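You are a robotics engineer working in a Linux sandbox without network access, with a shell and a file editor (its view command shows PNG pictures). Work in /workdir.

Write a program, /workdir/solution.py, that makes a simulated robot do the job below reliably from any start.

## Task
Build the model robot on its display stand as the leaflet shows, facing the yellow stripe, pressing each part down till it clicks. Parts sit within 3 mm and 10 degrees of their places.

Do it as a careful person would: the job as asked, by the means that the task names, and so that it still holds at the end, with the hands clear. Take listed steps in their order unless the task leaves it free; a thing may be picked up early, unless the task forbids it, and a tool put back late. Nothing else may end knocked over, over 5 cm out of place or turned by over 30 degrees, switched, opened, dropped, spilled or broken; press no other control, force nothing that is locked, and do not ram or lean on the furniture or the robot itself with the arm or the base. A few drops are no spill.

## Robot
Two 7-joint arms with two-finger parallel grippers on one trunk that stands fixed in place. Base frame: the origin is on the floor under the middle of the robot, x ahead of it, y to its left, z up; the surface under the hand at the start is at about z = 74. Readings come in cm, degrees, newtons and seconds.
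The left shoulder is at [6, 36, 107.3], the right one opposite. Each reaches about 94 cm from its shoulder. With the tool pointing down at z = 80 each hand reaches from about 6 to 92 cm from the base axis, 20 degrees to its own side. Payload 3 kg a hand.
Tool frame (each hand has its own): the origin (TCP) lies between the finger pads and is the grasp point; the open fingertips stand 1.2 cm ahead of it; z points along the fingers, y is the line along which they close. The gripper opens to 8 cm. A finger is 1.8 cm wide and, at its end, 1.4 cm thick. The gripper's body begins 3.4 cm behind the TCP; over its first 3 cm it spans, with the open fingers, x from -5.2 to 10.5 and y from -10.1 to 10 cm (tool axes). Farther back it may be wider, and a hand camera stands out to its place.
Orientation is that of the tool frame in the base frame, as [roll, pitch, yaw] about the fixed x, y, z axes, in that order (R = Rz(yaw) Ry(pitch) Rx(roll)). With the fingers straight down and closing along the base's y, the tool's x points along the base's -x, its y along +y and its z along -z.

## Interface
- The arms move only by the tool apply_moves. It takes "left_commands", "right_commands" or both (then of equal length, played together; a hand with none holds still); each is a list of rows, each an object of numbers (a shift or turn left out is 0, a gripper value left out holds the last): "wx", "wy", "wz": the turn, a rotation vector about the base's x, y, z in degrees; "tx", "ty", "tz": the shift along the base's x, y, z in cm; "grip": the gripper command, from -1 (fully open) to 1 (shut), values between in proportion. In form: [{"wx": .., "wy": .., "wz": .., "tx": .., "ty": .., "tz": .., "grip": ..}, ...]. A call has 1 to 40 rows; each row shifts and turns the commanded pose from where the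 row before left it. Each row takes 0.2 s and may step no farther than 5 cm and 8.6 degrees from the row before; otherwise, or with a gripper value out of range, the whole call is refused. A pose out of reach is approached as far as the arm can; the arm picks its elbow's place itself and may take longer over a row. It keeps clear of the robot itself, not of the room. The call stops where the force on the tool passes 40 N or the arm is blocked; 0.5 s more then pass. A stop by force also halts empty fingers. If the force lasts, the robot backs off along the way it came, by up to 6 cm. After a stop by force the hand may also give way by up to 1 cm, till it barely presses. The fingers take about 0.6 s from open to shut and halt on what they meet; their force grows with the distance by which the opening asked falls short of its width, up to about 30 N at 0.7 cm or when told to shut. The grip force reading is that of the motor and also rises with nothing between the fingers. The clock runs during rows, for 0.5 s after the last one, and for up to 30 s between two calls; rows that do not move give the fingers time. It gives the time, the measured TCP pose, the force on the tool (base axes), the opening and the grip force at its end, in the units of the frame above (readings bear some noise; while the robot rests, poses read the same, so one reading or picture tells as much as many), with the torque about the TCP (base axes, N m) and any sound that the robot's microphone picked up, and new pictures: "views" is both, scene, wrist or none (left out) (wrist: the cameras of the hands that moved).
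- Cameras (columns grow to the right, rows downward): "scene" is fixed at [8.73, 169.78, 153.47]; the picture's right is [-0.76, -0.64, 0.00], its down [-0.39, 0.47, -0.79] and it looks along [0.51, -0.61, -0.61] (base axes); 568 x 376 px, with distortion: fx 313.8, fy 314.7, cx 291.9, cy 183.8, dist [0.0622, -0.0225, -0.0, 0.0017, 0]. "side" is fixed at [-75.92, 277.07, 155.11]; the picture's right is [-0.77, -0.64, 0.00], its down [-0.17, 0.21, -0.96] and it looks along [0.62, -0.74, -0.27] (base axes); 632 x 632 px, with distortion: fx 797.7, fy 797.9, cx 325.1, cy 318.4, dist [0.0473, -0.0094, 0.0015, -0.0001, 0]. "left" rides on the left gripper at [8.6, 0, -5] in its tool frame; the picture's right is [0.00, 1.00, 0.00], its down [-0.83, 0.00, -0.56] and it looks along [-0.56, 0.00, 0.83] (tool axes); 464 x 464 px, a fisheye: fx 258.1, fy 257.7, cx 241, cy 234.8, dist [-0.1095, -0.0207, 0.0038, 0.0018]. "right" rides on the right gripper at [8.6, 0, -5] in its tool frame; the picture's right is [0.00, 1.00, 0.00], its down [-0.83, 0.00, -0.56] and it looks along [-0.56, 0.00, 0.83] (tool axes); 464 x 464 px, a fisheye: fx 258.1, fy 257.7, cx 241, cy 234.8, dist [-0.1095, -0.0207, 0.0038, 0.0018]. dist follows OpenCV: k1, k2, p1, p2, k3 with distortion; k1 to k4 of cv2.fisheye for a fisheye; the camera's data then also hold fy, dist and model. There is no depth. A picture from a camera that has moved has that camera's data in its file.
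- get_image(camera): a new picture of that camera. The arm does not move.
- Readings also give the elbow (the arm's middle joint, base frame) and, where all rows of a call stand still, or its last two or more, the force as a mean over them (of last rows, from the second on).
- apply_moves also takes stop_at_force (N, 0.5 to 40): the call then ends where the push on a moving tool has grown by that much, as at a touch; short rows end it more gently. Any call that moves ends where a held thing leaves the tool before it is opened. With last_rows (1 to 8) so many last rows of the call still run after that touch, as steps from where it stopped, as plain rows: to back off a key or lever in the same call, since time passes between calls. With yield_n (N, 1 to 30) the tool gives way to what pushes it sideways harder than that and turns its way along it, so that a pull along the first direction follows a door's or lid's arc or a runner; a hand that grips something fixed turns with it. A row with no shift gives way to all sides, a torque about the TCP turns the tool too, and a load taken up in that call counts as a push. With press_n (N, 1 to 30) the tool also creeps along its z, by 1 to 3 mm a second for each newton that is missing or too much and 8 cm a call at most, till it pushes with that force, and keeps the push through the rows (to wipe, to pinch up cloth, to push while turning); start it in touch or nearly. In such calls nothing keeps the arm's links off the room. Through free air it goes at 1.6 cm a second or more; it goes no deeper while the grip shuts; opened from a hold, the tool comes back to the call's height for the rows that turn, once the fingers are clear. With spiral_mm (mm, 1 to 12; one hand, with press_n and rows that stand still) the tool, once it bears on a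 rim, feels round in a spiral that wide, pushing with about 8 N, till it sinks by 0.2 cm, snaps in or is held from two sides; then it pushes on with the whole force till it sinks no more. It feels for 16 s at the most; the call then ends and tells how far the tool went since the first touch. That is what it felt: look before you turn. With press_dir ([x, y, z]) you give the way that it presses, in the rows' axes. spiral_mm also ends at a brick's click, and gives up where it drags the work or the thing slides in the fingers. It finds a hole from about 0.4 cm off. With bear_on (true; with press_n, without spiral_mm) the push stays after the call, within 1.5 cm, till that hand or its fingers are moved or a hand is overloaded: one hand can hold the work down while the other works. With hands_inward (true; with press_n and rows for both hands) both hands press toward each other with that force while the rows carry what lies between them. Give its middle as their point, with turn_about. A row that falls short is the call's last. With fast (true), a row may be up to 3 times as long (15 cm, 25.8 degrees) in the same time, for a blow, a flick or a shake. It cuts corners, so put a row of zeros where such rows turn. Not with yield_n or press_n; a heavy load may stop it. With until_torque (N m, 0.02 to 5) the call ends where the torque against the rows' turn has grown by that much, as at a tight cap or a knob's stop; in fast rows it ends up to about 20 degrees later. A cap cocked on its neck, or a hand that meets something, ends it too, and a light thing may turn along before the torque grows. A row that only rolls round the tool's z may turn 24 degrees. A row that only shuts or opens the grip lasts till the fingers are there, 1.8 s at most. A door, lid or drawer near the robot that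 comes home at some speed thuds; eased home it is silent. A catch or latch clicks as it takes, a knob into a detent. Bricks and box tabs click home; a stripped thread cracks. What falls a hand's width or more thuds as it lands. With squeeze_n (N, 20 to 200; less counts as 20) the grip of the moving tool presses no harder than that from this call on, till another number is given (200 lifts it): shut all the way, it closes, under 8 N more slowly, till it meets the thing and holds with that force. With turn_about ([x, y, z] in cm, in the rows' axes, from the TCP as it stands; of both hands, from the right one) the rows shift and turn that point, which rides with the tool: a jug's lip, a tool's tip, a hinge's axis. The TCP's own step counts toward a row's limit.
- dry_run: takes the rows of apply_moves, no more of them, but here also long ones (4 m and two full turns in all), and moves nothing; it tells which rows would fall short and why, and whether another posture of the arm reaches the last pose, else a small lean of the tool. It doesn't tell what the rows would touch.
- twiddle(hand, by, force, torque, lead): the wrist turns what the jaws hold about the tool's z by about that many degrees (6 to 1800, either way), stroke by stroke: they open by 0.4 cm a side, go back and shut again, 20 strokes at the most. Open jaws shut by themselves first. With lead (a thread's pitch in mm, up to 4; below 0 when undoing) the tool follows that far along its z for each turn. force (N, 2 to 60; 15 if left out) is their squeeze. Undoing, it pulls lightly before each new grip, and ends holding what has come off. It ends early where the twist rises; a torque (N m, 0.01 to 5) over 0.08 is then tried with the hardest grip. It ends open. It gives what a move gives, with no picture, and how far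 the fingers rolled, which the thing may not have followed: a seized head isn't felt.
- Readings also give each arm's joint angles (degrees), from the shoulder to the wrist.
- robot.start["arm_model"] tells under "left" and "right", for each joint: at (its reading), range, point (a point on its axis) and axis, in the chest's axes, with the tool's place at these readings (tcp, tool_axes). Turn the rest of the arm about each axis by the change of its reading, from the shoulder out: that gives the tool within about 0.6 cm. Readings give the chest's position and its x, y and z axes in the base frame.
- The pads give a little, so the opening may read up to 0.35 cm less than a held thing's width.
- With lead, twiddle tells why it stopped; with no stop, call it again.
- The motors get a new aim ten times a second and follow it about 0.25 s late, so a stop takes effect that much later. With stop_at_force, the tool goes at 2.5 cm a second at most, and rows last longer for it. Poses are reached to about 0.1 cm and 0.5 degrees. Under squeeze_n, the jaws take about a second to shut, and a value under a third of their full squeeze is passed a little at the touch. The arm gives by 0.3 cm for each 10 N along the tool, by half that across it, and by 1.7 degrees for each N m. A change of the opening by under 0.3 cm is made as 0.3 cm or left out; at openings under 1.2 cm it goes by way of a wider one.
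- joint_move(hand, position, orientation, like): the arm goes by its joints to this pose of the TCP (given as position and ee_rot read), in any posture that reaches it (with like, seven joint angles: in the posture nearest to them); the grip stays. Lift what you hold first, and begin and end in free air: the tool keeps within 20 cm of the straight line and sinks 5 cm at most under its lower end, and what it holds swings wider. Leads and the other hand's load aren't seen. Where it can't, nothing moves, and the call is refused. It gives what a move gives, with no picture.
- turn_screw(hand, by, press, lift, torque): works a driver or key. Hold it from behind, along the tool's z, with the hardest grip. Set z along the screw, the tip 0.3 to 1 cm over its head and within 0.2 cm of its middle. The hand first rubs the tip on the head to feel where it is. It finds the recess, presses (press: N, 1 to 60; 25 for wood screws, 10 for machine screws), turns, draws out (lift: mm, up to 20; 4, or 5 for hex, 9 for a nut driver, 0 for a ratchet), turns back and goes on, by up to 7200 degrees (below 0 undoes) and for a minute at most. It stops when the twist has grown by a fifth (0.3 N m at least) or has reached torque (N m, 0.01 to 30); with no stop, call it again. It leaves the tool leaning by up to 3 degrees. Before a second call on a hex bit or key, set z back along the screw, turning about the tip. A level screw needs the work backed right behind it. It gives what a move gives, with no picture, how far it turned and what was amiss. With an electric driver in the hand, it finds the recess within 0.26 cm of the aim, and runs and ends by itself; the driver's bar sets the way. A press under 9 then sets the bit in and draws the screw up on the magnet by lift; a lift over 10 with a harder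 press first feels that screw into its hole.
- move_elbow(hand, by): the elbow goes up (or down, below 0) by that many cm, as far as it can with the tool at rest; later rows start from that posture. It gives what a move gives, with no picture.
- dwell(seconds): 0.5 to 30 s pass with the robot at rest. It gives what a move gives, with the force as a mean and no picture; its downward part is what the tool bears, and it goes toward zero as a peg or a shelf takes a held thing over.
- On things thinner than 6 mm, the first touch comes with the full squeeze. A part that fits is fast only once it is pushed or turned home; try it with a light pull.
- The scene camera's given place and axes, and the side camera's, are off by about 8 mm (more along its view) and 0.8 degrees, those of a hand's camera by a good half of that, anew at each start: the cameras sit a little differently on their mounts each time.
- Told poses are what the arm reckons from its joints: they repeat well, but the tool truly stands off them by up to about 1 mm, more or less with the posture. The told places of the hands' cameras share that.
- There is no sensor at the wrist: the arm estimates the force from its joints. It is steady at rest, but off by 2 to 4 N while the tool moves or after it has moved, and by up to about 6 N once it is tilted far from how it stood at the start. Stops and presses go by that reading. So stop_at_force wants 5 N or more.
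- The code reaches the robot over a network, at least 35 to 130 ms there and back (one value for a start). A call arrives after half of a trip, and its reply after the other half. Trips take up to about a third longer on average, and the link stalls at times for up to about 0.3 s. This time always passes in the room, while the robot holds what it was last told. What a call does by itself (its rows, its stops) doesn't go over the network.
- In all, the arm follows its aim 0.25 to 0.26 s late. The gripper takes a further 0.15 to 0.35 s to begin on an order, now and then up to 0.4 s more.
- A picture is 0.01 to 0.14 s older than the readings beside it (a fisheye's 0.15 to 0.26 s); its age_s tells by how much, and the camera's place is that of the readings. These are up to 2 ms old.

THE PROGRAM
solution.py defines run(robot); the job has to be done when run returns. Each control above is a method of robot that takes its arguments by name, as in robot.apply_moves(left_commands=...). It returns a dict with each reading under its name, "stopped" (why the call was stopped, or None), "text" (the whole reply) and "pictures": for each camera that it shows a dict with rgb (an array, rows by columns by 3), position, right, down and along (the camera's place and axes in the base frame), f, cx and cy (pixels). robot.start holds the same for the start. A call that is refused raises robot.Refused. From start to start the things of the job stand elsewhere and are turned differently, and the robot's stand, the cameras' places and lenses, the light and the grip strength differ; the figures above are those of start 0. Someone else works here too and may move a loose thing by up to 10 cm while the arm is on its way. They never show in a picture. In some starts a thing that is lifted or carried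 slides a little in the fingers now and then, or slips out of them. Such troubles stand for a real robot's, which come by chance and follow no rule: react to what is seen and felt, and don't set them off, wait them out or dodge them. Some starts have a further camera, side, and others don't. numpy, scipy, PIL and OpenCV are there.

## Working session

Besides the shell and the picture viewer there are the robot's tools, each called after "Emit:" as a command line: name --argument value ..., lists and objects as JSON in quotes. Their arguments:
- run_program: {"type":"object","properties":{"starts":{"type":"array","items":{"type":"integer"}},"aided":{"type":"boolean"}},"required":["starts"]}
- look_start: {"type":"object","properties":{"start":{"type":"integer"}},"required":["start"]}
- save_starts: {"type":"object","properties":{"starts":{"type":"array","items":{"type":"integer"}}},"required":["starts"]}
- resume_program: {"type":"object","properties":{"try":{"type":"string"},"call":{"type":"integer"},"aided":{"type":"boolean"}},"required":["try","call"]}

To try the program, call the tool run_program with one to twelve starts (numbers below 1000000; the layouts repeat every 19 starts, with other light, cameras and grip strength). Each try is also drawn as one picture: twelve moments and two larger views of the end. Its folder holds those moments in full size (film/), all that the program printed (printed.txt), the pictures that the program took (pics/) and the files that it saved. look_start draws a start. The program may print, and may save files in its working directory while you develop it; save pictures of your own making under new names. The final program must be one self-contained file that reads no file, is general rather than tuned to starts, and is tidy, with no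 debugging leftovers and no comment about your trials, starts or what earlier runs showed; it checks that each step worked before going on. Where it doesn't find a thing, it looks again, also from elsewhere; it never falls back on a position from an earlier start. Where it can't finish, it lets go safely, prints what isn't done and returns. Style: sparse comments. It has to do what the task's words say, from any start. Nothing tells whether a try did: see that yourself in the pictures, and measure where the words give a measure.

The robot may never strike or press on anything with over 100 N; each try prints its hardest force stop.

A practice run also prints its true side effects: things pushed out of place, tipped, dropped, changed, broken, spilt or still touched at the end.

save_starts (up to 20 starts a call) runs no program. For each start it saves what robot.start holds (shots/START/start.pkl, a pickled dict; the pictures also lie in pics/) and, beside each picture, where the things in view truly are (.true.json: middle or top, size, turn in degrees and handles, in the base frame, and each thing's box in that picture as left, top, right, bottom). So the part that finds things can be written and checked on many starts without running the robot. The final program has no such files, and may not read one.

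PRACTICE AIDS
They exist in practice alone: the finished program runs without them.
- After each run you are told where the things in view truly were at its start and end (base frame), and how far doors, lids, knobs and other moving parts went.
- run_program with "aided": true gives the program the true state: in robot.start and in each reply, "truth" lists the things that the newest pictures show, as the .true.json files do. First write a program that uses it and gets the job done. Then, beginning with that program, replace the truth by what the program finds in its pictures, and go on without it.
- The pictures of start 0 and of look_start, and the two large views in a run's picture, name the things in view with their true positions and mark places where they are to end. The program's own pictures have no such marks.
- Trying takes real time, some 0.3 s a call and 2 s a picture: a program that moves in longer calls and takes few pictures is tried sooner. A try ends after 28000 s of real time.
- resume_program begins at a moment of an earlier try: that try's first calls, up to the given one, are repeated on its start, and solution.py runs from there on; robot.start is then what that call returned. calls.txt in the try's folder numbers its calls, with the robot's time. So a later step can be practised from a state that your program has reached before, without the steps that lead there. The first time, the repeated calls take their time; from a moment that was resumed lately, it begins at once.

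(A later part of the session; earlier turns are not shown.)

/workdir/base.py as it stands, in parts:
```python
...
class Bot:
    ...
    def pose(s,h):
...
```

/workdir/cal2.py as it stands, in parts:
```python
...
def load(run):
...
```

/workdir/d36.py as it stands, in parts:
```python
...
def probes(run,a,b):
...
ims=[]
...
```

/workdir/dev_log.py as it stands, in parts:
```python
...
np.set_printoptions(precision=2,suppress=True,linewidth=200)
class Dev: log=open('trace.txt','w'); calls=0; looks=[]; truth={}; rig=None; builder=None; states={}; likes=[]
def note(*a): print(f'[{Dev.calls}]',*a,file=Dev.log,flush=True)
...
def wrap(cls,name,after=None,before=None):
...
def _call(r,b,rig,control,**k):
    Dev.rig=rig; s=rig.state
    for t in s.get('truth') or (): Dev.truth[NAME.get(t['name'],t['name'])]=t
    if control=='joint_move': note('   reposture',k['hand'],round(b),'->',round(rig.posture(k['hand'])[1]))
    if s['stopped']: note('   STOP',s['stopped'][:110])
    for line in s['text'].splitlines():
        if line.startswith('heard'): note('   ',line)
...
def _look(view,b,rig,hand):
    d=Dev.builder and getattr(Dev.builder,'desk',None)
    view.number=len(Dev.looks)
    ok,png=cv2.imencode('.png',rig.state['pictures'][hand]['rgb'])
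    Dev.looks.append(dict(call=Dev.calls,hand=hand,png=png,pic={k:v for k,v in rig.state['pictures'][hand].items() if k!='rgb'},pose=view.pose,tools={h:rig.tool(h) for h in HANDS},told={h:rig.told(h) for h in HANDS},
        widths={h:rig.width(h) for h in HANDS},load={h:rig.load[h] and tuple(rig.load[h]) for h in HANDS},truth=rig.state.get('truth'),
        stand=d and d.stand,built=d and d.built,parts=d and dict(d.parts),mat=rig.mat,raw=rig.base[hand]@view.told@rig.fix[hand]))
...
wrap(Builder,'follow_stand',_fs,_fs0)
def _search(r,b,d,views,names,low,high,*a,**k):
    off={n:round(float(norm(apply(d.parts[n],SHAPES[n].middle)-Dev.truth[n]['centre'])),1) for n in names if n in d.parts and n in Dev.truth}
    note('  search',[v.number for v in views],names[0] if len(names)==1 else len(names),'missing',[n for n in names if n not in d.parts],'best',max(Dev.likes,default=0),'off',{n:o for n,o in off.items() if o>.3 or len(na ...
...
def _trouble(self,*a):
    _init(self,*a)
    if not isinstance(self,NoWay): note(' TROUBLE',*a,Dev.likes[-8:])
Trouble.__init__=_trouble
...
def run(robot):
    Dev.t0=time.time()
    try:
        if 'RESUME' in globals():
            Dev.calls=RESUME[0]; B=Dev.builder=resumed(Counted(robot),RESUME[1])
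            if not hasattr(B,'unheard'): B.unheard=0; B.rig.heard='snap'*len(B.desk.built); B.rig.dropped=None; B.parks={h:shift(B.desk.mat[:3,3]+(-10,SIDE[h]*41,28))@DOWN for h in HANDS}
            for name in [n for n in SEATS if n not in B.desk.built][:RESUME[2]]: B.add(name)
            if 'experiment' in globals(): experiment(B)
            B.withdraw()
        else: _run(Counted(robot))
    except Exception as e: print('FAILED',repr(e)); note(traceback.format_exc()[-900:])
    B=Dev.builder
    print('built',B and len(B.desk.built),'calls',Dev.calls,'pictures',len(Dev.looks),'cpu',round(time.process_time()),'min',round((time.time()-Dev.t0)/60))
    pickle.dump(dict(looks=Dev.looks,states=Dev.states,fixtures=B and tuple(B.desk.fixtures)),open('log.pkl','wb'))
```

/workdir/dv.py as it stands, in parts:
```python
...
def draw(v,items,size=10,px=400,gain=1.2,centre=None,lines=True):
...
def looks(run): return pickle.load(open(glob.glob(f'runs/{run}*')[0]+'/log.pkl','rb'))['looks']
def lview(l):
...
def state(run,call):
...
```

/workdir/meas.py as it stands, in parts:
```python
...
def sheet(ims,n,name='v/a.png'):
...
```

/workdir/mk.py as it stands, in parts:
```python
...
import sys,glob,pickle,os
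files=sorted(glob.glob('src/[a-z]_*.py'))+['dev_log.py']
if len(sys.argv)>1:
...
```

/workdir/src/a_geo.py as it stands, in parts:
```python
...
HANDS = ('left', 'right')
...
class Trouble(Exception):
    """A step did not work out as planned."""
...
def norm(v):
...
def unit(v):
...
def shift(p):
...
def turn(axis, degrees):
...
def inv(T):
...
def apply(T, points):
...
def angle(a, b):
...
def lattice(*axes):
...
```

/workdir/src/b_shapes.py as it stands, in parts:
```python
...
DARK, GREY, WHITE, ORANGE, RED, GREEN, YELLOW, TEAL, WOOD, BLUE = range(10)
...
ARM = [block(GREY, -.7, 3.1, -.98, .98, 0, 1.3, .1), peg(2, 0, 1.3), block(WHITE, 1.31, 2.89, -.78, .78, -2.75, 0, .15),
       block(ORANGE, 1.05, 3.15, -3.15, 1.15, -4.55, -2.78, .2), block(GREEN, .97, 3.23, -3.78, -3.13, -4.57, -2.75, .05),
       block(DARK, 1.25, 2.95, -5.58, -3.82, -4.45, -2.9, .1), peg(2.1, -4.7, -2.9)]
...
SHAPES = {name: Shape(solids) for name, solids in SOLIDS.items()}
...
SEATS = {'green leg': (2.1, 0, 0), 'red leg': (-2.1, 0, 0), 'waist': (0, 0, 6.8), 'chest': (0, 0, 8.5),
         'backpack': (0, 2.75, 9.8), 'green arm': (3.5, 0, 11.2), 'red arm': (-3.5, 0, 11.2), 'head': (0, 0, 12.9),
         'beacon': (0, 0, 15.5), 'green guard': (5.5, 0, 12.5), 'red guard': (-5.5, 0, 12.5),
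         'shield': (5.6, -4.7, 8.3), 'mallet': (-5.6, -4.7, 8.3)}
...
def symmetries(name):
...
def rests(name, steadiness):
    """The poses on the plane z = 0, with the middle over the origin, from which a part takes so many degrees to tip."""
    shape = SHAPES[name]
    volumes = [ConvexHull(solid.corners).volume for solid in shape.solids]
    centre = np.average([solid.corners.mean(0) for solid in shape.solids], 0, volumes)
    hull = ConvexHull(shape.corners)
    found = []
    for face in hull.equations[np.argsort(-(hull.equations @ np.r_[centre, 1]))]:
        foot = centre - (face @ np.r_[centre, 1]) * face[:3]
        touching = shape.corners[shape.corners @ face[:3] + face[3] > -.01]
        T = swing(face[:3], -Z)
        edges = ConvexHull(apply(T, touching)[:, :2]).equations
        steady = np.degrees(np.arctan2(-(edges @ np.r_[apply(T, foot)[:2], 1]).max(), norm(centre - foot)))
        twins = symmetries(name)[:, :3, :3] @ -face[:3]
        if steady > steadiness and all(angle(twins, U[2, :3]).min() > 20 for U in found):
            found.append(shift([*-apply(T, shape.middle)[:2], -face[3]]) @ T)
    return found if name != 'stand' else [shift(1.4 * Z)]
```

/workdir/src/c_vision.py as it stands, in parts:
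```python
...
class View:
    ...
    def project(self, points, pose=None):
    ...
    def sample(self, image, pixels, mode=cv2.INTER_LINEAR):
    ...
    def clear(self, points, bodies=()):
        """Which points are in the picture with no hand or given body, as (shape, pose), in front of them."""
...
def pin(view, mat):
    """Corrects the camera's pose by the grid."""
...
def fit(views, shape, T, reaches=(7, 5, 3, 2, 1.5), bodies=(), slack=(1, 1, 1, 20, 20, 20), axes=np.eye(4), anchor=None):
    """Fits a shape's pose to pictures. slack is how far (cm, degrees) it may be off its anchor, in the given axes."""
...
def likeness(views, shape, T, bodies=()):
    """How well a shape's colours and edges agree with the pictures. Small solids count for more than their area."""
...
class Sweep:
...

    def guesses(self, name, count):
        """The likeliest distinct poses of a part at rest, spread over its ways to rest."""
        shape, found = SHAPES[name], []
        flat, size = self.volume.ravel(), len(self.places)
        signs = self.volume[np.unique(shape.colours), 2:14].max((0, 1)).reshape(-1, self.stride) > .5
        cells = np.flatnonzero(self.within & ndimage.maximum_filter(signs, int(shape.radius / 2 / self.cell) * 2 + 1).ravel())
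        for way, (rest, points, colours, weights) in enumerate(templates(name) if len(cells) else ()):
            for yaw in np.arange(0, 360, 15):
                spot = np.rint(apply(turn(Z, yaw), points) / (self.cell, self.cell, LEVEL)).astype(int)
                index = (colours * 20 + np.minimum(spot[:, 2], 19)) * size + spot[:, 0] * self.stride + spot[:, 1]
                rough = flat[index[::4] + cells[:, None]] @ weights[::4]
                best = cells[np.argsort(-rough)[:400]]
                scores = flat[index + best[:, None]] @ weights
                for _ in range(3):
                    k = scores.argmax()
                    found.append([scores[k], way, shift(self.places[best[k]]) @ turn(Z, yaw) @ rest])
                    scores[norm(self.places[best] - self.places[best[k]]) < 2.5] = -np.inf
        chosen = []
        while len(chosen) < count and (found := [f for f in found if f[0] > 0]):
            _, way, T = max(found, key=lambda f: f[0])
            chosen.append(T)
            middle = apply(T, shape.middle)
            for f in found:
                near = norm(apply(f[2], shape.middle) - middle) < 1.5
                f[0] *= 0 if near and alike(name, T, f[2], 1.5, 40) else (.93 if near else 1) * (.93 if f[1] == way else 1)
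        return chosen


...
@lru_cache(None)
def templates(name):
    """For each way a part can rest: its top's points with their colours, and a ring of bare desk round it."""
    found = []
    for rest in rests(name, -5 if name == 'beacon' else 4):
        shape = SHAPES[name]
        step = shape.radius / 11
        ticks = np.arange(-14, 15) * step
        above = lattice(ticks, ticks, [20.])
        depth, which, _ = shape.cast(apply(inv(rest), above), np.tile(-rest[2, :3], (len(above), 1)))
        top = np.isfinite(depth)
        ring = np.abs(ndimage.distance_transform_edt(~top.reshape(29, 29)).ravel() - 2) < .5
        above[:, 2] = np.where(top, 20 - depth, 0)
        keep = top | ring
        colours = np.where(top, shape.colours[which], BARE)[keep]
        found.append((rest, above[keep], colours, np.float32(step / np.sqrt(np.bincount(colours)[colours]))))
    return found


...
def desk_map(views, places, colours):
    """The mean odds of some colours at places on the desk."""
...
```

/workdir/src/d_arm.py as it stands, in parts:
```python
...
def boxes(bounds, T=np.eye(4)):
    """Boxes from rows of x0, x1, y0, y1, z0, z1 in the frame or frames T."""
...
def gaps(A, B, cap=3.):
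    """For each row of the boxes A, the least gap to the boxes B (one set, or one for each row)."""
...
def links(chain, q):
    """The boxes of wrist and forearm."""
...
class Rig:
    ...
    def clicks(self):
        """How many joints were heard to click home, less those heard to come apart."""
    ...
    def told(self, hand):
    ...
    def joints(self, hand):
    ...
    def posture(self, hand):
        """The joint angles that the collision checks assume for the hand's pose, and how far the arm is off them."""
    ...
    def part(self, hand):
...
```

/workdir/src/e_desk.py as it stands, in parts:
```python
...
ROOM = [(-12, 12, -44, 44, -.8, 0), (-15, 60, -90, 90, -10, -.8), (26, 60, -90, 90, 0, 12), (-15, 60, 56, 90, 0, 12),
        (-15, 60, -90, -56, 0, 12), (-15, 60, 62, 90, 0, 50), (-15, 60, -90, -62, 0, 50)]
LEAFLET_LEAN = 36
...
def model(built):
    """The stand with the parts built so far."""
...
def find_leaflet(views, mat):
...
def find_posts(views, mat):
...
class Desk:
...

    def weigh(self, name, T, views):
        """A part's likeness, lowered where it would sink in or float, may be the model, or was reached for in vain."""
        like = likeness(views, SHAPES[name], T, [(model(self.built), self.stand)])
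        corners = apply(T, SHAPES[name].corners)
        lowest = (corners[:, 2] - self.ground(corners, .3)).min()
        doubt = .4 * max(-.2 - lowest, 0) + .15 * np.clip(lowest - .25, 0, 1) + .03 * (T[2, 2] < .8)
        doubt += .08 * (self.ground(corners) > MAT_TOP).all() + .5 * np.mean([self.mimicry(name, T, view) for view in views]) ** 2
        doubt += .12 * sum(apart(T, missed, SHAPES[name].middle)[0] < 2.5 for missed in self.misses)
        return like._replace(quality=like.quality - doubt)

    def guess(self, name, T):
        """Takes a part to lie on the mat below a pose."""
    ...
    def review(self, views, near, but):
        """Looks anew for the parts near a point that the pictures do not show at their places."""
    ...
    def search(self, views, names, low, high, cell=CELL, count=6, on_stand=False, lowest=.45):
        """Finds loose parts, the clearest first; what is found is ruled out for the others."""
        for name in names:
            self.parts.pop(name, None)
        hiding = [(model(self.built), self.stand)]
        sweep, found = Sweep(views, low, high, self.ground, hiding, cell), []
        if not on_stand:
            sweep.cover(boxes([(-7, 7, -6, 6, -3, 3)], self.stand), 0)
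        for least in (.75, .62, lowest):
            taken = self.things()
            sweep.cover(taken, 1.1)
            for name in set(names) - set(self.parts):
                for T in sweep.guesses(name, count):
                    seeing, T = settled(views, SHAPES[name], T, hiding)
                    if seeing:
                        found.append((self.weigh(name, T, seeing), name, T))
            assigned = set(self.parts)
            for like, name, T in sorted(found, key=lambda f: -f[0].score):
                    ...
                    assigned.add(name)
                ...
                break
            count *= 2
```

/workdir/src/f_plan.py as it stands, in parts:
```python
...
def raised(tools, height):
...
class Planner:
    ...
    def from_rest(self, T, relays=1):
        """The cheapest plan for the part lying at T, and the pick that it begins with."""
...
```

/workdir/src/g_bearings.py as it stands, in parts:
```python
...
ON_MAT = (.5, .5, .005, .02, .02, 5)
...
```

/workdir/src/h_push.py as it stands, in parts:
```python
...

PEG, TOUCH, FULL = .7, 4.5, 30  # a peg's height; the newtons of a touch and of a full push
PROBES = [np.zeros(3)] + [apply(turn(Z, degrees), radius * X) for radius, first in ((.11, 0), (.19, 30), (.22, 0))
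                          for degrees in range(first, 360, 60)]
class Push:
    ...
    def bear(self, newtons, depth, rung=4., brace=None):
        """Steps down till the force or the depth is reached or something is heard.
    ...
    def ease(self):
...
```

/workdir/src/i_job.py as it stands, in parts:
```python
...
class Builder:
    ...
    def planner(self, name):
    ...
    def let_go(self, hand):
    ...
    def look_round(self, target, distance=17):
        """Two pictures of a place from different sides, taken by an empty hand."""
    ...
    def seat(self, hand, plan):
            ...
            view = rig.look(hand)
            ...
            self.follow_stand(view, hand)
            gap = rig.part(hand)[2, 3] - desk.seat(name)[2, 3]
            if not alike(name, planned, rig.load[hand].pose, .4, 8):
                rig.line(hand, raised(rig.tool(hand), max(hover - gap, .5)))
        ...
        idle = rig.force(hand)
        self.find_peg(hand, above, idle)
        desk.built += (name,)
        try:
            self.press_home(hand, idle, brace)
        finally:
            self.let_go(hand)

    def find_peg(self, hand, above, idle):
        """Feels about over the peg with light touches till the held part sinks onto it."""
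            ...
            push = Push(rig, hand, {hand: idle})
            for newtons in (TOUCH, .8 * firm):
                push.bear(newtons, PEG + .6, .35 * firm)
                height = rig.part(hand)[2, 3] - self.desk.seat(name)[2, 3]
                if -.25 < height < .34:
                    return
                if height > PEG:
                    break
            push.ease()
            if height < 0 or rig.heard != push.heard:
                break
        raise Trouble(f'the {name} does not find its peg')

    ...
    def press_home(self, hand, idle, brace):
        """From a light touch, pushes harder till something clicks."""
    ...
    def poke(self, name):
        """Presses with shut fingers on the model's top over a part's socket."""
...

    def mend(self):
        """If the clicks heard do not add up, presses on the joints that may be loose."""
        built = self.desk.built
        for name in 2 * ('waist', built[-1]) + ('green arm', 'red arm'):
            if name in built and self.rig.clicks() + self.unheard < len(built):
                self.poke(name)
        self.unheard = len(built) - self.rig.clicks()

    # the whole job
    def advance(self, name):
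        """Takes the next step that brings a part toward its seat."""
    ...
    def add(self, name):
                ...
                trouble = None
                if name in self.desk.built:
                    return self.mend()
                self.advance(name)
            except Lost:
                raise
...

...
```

View /workdir/v/b.png

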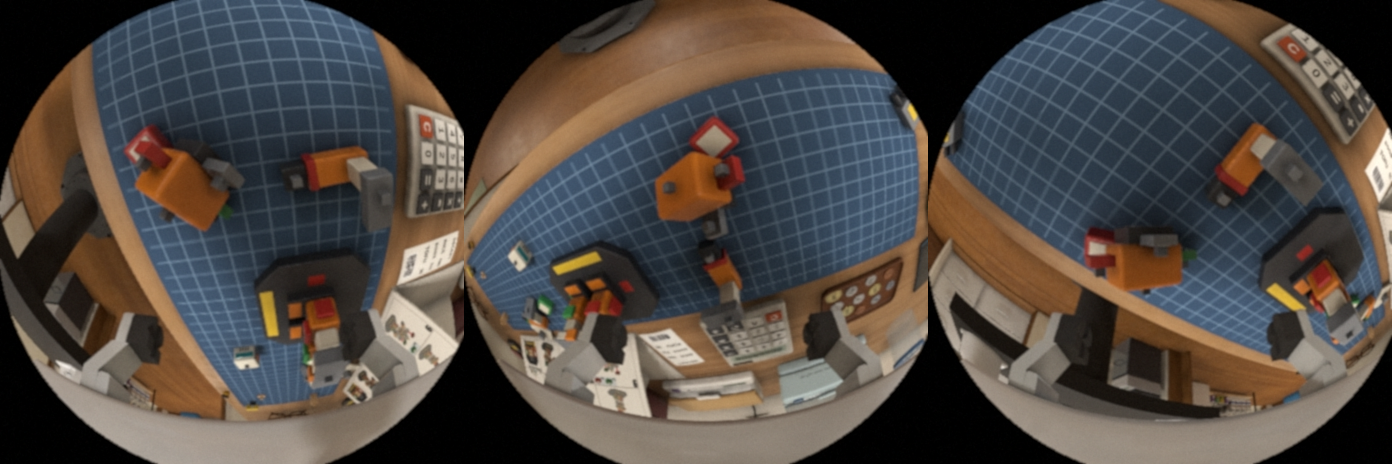

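View /workdir/v/a.png

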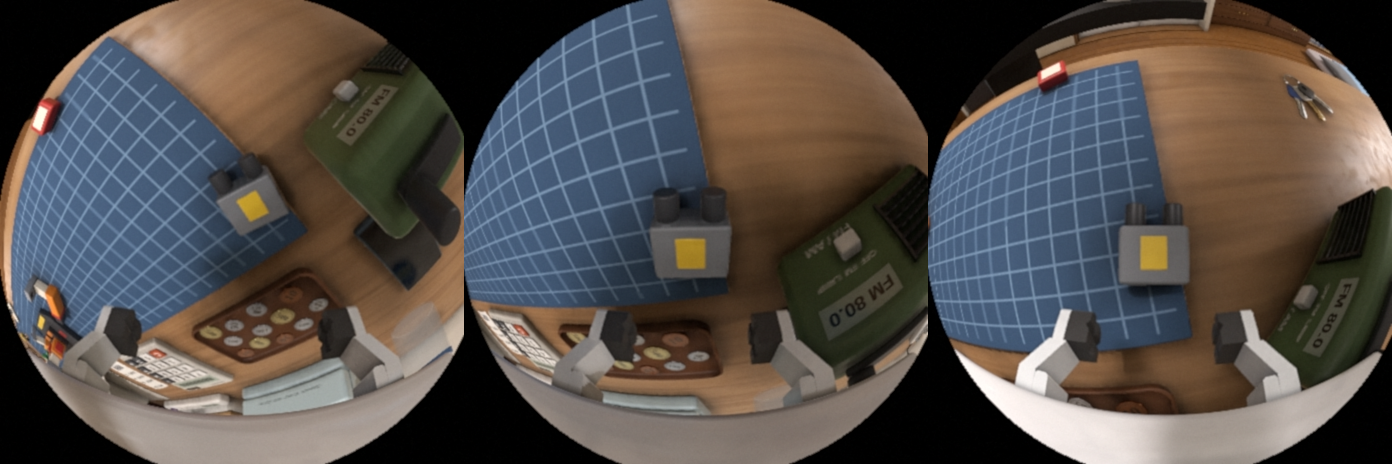

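```bash
cd /workdir; export OMP_NUM_THREADS=1; python3 - <<'E'
exec(open('d36.py').read().split('ims=[]')[0])
for a,b,runs in(('] HEAD','BEACON',(39,44,45,47)),('] BACKPACK','GREEN ARM',(38,39,40,41,42,44,45,46,47))):
    P=np.vstack([np.array(probes(f'019_start{r}',a,b))[:120] for r in runs]); P=P[(P[:,1]==9)&(np.abs(P[:,3])<.25)]
    print(a,np.histogram(P[:,4],np.arange(.3,.76,.03))[0],np.arange(.3,.76,.03).round(2))
E
grep -h 'brace ' runs/019*/trace.txt | tr -s ' ' | cut -c1-120; ./tr.sh 019_start44 BACKPACK | sed '/poke/,$d' | tail -7 | cut -c1-250; python3 - <<'E'
import sys; sys.argv=['']
from dv import *
for s in range(38,48):
    L=looks(f'019_start{s}'); m=L[20]['mat']; seen={}
    for l in L[:16]:
        for t in l['truth'] or (): seen[t['name']]=t
    print(s,m[:2,3].round(1),{n:(np.round(np.array(t['centre'])-m[:3,3],1).tolist(),t['size']) for n,t in seen.items() if 'crank' in n or 'glass' in n})
print(sorted(seen))
E
```

```text
] HEAD [ 0  0  1  6 11  8  9  0  2  0  1 10 21  8  0] [0.3  0.33 0.36 0.39 0.42 0.45 0.48 0.51 0.54 0.57 0.6  0.63 0.66 0.69
 0.72 0.75]
] BACKPACK [ 0  0  2  3  5 22 33 25  6  1  9 23 18 11  1] [0.3  0.33 0.36 0.39 0.42 0.45 0.48 0.51 0.54 0.57 0.6  0.63 0.66 0.69
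 0.72 0.75]
[881] brace -1.0 [-4.39 0.24 13.06] [ 0.9 -0.3 -0.3] 0.6 look 70 off 19
[973] brace -1.0 [ 6.43 0. 14.36] [-1. 0. -0.3] 0.6 look 82 off 8
[4037] brace -1.0 [-5.92 0.42 14.56] [ 0.6 -0.6 -0.5] 1.1 look 161 off 12
[4094] brace -1.0 [ 6.43 0. 15.3 ] [-1. 0. -0.3] 1.1 look 168 off 8
[4167] brace 1.0 [ 6.94 -3.49 5.46] [-1. 0. -0.1] 2.0 look 180 off 10
[4291] brace 1.0 [-6. -6.04 5.88] [ 0. 1. -0.1] 1.1 look 192 off 139
[3226] brace -1.0 [-4.39 0.24 13.06] [ 0.9 -0.3 -0.3] 0.6 look 120 off 7
[3313] brace -1.0 [ 6.43 0. 14.36] [-1. 0. -0.3] 0.6 look 132 off 7
[1265] brace -1.0 [-4.39 0.24 13.06] [ 0.9 -0.3 -0.3] 0.6 look 120 off 16
[1388] brace -1.0 [ 6.43 0. 14.36] [-1. 0. -0.3] 0.6 look 139 off 5
[3391] brace -1.0 [-4.07 0.15 13.26] [ 0.8 -0.2 -0.5] 0.6 look 115 off 3
[3491] brace -1.0 [ 6.43 0. 14.36] [-1. 0. -0.3] 0.6 look 129 off 11
[3108] inspect right [112] socket [.03 .04 .02] rot [-. .4 .] [.57, .48, .51, .31, .45, .25, .14] 
[3108] stand [-. -.01 -.01] [.83] pin [.26 -.04 -.07] 
[3110] inspect right [113] socket [-.02 -.01 -.03] rot [-.1 -.4 .] [.54, .52, .42, .5, .48, .24, .26] 
[3110] stand [.01 .14 -.13] [.72] pin [.31 -.06 -.06] 
[3124] bear 4 at [. . .32] F [-. -1. 6.] n 10 
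[3137] bear 30 at [.06 .12 .22] F [3. . 30.] n 13 
[3137] rungs -.00|-1,-0,6 ; -.00|-0,-1,8 ; -.00|-0,-0,10 ; -.00|-0,-0,12 ; -.00|-0,-0,15 ; -.00|0,0,18 ; -.00|0,0,20 ; -.00|0,0,22 ; -.00|1,0,24 ; -.0Traceback (most recent call last):
  File "<stdin>", line 7, in <module>
KeyError: 'size'
```

```bash
cd /workdir; export OMP_NUM_THREADS=1; cat > ed.py <<'E'
def sub(f,a,b):
    f=f if '.' in f else __import__('glob').glob(f'src/{f}_*.py')[0]
    s=open(f).read(); assert s.count(a)==1,(f,a,s.count(a)); open(f,'w').write(s.replace(a,b))
E
python3 - <<'E'
from ed import sub
sub('e','''class Desk:
''','''def find_clutter(views, mat):
    """Tall boxes over the bulky things that stand just beyond the mat's ends."""
    xs, ys, found = np.arange(-12, 18, .5), np.arange(45, 64, .5), []
    for side in (1, -1):
        covered = desk_map(views, apply(mat, lattice(xs, side * ys, [-.8])), [WOOD, BLUE]) < .4
        bulky = ndimage.binary_opening(covered.reshape(len(xs), -1), np.ones((9, 9)))
        found += [(x - 1, x + 2.5, *sorted((side * (ys[row.argmax()] - 1), side * 62)), 0, 12)
                  for x, row in zip(xs[::4], bulky.reshape(-1, 4, len(ys)).any(1)) if row[:24].any()]
    return boxes(np.reshape(found, (-1, 6)), mat)


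class Desk:
''')
sub('e',"find_leaflet(views, mat), find_posts(views, mat))","*(find(views, mat) for find in (find_leaflet, find_posts, find_clutter)))")
E
cat > d39.py <<'E'
from dv import *
ims=[]
for run in sys.argv[1:]:
    L=looks(run); k=next(i for i,l in enumerate(L) if l['stand'] is not None); mat=L[k]['mat']
    views=[]
    for l in L[:k]:
        v=lview(l); 
        if l['mat'] is None:
            B=globals().get('B'+run) or state(run,100); globals()['B'+run]=B; r=B.rig; v.pose=r.base[l['hand']]@v.told@r.fix[l['hand']]; pin(v,mat)
        views.append(v)
    views=views[1:]; C=find_clutter(views,mat); lo,hi=apply(inv(mat),C.pose[:,:3,3])-C.half,apply(inv(mat),C.pose[:,:3,3])+C.half
    for side in(1,-1):
        xs,ys=np.arange(-16,26,.2),side*np.arange(40,66,.2); P=apply(mat,lattice(xs,ys,[-.8])); tot=0;cnt=1e-6
        for v in views:
            w=v.clear(P)*unit(v.eye-P)[:,2]**4; tot=tot+w[:,None]*v.sample(v.rgb,v.project(P)); cnt=cnt+w
        im=np.ascontiguousarray((tot/cnt[:,None]).reshape(len(xs),-1,3).astype(np.uint8))
        for a,b in zip(lo,hi):
            if a[1]*side>0: cv2.rectangle(im,(int((abs(a[1])-40)*5),int((a[0]+16)*5)),(int((abs(b[1])-40)*5),int((b[0]+16)*5)),(255,0,255),1)
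        ims.append(im)
sheet(ims,10)
E
python3 d39.py $(for s in 38 39 40 41 42 43 44 45 46 47; do echo 019_start$s; done)
```

```text
(no output)
```

View /workdir/v/a.png

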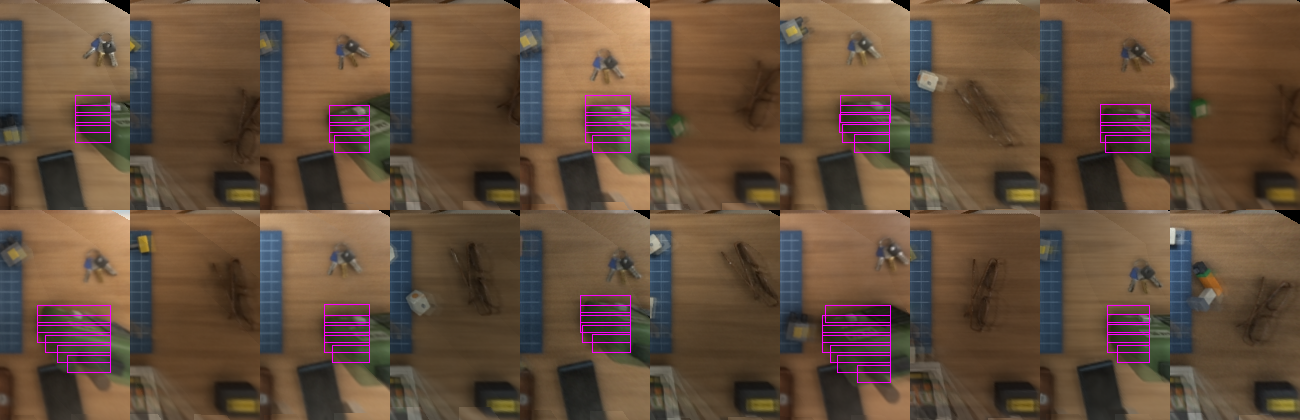

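```bash
cd /workdir; export OMP_NUM_THREADS=1; python3 - <<'E'
from ed import sub
sub('e',"""(-15, 60, -90, -56, 0, 12), (-15, 60, 62, 90, 0, 50), (-15, 60, -90, -62, 0, 50)]""",
"""(-15, 60, -90, -56, 0, 12), (-15, 60, 62, 90, 0, 50), (-15, 60, -90, -62, 0, 50), (-15, 26, -56, -51, 0, 3)]""")
# leaning poses
sub('b','''    return found if name != 'stand' else [shift(1.4 * Z)]
''','''    return found if name != 'stand' else [shift(1.4 * Z)]


def leanings(name):
    """Poses of all tilts with one corner on the plane z = 0, as of a part that has fallen against another."""
    shape, k = SHAPES[name], np.arange(72) + .5
    tilts = turn(Y, np.degrees(np.arccos(1 - k / 36))) @ turn(Z, 137.5 * k)
    return [shift([*-apply(T, shape.middle)[:2], -apply(T, shape.corners)[:, 2].min()]) @ T for T in tilts]
''')
sub('c',"def guesses(self, name, count):","def guesses(self, name, count, leaning=False):")
sub('c',"enumerate(templates(name) if len(cells) else ())","enumerate(templates(name, leaning) if len(cells) else ())")
sub('c',"def templates(name):","def templates(name, leaning):")
sub('c',"for rest in rests(name, -5 if name == 'beacon' else 4):","for rest in leanings(name) if leaning else rests(name, -5 if name == 'beacon' else 4):")
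sub('e','''    def weigh(self, name, T, views):
        """A part's likeness, lowered where it would sink in or float, may be the model, or was reached for in vain."""''',
'''    def weigh(self, name, T, views):
        """A part's likeness, lowered where it would sink in, float or lean, may be the model, or was reached for in vain."""''')
sub('e',"""        doubt += .12 * sum(""","""        ups = [(rest @ symmetries(name))[:, 2, :3] for rest in rests(name, 0)]
        doubt += .1 * (angle(np.vstack(ups), T[2, :3]).min() > 25)
        doubt += .12 * sum(""")
sub('e',"""        for least in (.75, .62, lowest):
""","""        for least, number, leaning in ((.75, count, False), (.62, 2 * count, False), (lowest, 4 * count, False)):
""")
sub('e',"""                for T in sweep.guesses(name, count):
""","""                for T in sweep.guesses(name, number) + (sweep.guesses(name, 2 * count, True) if leaning else []):
""")
sub('e',"(lowest, 4 * count, False)","(lowest, 3 * count, True)")
sub('e',"""                break
            count *= 2
""","""                break
""")
sub('h','''PEG, TOUCH, FULL = .7, 4.5, 30  # a peg's height; the newtons of a touch and of a full push
''','''PEG, ENTERED = .7, .585  # a peg's height, and the height under which a part has got onto it
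TOUCH, FULL = 4.5, 32  # the newtons of a touch and of a full push
''')
sub('i','''        self.find_peg(hand, above, idle)
        desk.built += (name,)
        try:
            self.press_home(hand, idle, brace)
        finally:
            self.let_go(hand)
''','''        heard = rig.heard
        self.find_peg(hand, above, idle)
        try:
            if rig.heard == heard:
                self.press_home(hand, idle, brace)
        finally:
            if rig.heard != heard or rig.load[hand] and self.height(hand) < ENTERED:
                desk.built += (name,)
                self.let_go(hand)
        if name not in desk.built:
            raise Trouble(f'the {name} does not go down on its peg')

    def height(self, hand):
        """How far the held part is over its seat."""
        return self.rig.part(hand)[2, 3] - self.desk.seat(self.rig.load[hand].name)[2, 3]
''')
sub('i',"""            gap = rig.part(hand)[2, 3] - desk.seat(name)[2, 3]
""","""            gap = self.height(hand)
""")
sub('i','''            for newtons in (TOUCH, .8 * firm):
                push.bear(newtons, PEG + .6, .35 * firm)
                height = rig.part(hand)[2, 3] - self.desk.seat(name)[2, 3]
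                if -.25 < height < .34:
                    return
                if height > PEG:
                    break
            push.ease()
            if height < 0 or rig.heard != push.heard:
                break
''','''            push.bear(TOUCH, PEG + .6, .35 * firm)
            if .34 < self.height(hand) < PEG:
                push.bear(.8 * firm, PEG + .6, .35 * firm)
            height = self.height(hand)
            if -.25 < height < ENTERED and rig.heard == push.heard:
                return
            push.ease()
            if 'snap' in rig.heard[len(push.heard):]:
                return
            if height < 0 or rig.heard != push.heard:
                break
''')
sub('i','''    def mend(self):
        """If the clicks heard do not add up, presses on the joints that may be loose."""
        built = self.desk.built
        for name in 2 * ('waist', built[-1]) + ('green arm', 'red arm'):
            if name in built and self.rig.clicks() + self.unheard < len(built):
                self.poke(name)
        self.unheard = len(built) - self.rig.clicks()
''','''    def loose(self):
        return self.rig.clicks() + self.unheard < len(self.desk.built)

    def sits(self, name):
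        """Whether the part that was put on last is seen on its seat."""
        desk, shape, rest = self.desk, SHAPES[name], model(self.desk.built[:-1])
        views = self.look_round(apply(desk.seat(name), shape.middle), 19)
        desk.stand = fit(views, rest, desk.stand, (10, 7, 5, 3, 2), [(shape, desk.seat(name))], ON_MAT)
        T = fit(views, shape, raised(desk.seat(name), .15), (5, 3, 2, 1.5), [(rest, desk.stand)], (.1, .1, .2, 3, 3, 3))
        return likeness(views, shape, T, [(rest, desk.stand)]).quality > .35

    def secure(self, name):
        """If the clicks heard do not add up, looks for the part and presses on the joints that may be loose."""
        desk = self.desk
        if self.loose() and not self.sits(name):
            desk.built = desk.built[:-1]
            desk.guess(name, desk.seat(name))
            raise Trouble(f'the {name} has come off again')
        for joint in 2 * ('waist', name) + ('green arm', 'red arm'):
            if joint in desk.built and self.loose():
                self.poke(joint)
        self.unheard = len(desk.built) - self.rig.clicks()
''')
sub('i','''                if name in self.desk.built:
                    return self.mend()
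                self.advance(name)
''','''                if name not in self.desk.built:
                    self.advance(name)
                if name in self.desk.built:
                    return self.secure(name)
''')
sub('dev_log.py',"""    if s['stopped']: note""","""    if s['t']>Dev.limit or Dev.troubles>10: raise SystemError('dev limit')
    if s['stopped']: note""")
sub('dev_log.py',"class Dev: log","class Dev: limit=2500; troubles=0; log")
sub('dev_log.py',"    if not isinstance(self,NoWay): note(' TROUBLE',*a,Dev.likes[-8:])","    if not isinstance(self,NoWay): note(' TROUBLE',*a,Dev.likes[-3:]); Dev.troubles+=1+4*('find its peg' in a[0])")
sub('dev_log.py',"def _search(","""wrap(Builder,'sits',lambda r,b,B,name:note('  sits',r,Dev.likes[-1:]))
def _travel(r,b,rig,hand,goal,obstacles):
    q,off=rig.posture(hand); gap=gaps(links(rig.chain[hand],rig.joints(hand)[None]),obstacles)[0]
    if gap<.5: note('   ARM NEAR',hand,round(gap,1),'off',round(off),rig.joints(hand).round(),q.round())
wrap(Rig,'travel',_travel)
def _search(""")
sub('dev_log.py',"widths={h:","joints={h:rig.joints(h) for h in HANDS},widths={h:")
sub('dev_log.py',"    except Exception as e: print('FAILED',repr(e)); note(traceback.format_exc()[-900:])","    except Exception as e: print('FAILED',repr(e)); isinstance(e,SystemError) or note(traceback.format_exc()[-900:])")
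sub('dev_log.py',"Dev.calls=RESUME[0];","Dev.calls=RESUME[0]; Dev.limit+=max(robot.start['t']-1500,0);")
E
cat > d40.py <<'E'
from dv import *
L=looks('019_start43'); B=state('019_start43',238); d=B.desk; n='chest'
for ids,r,cell,cnt in(((47,48),12,.3,6),((55,56),3,.2,12),((87,88),3,.2,12)):
    views=[lview(L[i]) for i in ids]; t=np.array([69,21.3]); t0=time.time()
    d.search(views,[n],t-r,t+r,cell,cnt,True,.38); T=d.parts.get(n); print(T is not None and (apply(T,SHAPES[n].middle),T[2,:3],d.weigh(n,T,views)),time.time()-t0)
sheet([draw(v,[(SHAPES[n],T)],12,400) for v in views],2)
d.review(views,apply(T,SHAPES[n].middle),n); print(d.parts.get('red guard'))
plan,pick=B.planner(n).from_rest(T); print(plan.cost,plan.step)
E
python3 d40.py
cat > d41.py <<'E'
from dv import *
# likeness of parts on / absent from their seats
out={n:([],[]) for n in SEATS}
for run in sys.argv[1:]:
    for l in looks(run):
        if not l['built'] or any(l['load'].values()): continue
        v=None; names=list(SEATS); k=len(l['built'])
        for name,built,j in((l['built'][-1],l['built'][:-1],0),)+(((names[k],l['built'],1),) if k<13 else ()):
            seat=l['stand']@shift(SEATS[name]); c=apply(seat,SHAPES[name].middle); eye=l['pose'][:3,3]
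            if norm(eye-c)>26 or angle(l['pose'][:3,2],c-eye)>42 or len(out[name][j])>5: continue
            v=v or lview(l); rest=model(built)
            st=fit([v],rest,l['stand'],(10,7,5,3,2),[(SHAPES[name],seat)],ON_MAT); seat=st@shift(SEATS[name])
            T=fit([v],SHAPES[name],raised(seat,.15),(5,3,2,1.5),[(rest,st)],(.1,.1,.2,3,3,3)); q=likeness([v],SHAPES[name],T,[(rest,st)])
            if q.size>1: out[name][j].append(round(float(q.quality),2))
for n,v in out.items(): print(n,v)
E
python3 d41.py 018_start26 019_start39 019_start45 019_start47
```

```text
(array([68.99, 21.35, 78.54]), array([-0.44,  0.7 ,  0.56]), Likeness(quality=np.float64(0.7305563005484034), size=np.float64(13.09550685320111))) 3.871528387069702
(array([69.  , 21.34, 78.51]), array([-0.45,  0.71,  0.55]), Likeness(quality=np.float64(0.6911469028545975), size=np.float64(12.569419566741763))) 2.694546937942505
(array([69.  , 21.34, 78.51]), array([-0.45,  0.71,  0.55]), Likeness(quality=np.float64(0.7306497411967093), size=np.float64(12.556062511407456))) 2.6947388648986816
[[-0.9   0.43 -0.02 65.76]
 [-0.43 -0.9   0.05 23.94]
 [ 0.    0.05  1.   74.83]
 [ 0.    0.    0.    1.  ]]
5.432447584719199 seat
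green leg ([0.82, 0.88, 0.82, 0.8], [])
red leg ([], [-0.33, -0.32, -0.12, -0.14])
waist ([0.98], [])
chest ([], [])
backpack ([], [])
green arm ([], [])
red arm ([0.77, 0.75, 0.82, 0.8, 1.19], [-0.15])
head ([], [0.18, 0.16])
beacon ([], [])
green guard ([], [])
red guard ([], [])
shield ([1.02], [])
mallet ([], [-0.28])
```

View /workdir/v/a.png

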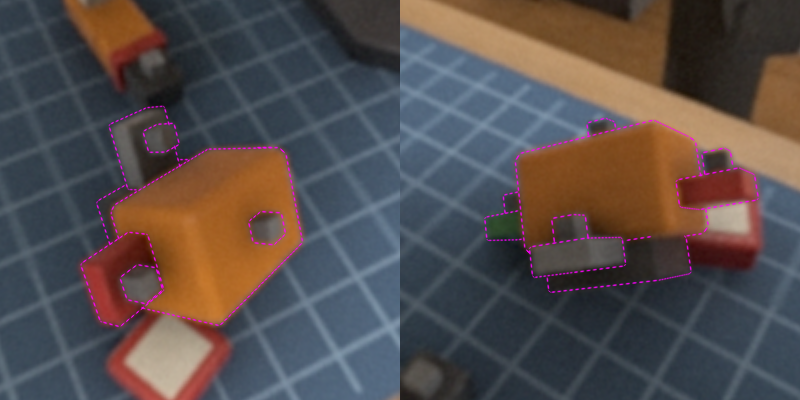

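```bash
cd /workdir && wc -l src/* && ls
```

```text
   125 src/a_geo.py
   185 src/b_shapes.py
   392 src/c_vision.py
   355 src/d_arm.py
   147 src/e_desk.py
   377 src/f_plan.py
    84 src/g_bearings.py
    52 src/h_push.py
   468 src/i_job.py
  2185 total
base.py
build.py
cal1.py
cal2.py
cam.py
d1.py
d10.py
d11.py
d12.py
d13.py
d14.py
d15.py
d16.py
d17.py
d18.py
d19.py
d2.py
d20.py
d21.py
d22.py
d23.py
d24.py
d25.py
d26.py
d27.py
d28.py
d29.py
d3.py
d30.py
d31.py
d32.py
d33.py
d34.py
d35.py
d36.py
d37.py
d38.py
d39.py
d4.py
d40.py
d41.py
d5.py
d6.py
d7.py
d8.py
d9.py
dev_log.py
dev_survey.py
dimfit.py
dims.py
dv.py
ed.py
faces.py
init9.py
meas.py
mk.py
model.py
parts.py
pics
poses9.pkl
runs
shots
show.py
solution.py
src
src_bak1
start0
sv.py
t1.py
t_col.py
t_ik.py
tab.py
tr.sh
v
vis.py
x1.py
x_tail.py
```

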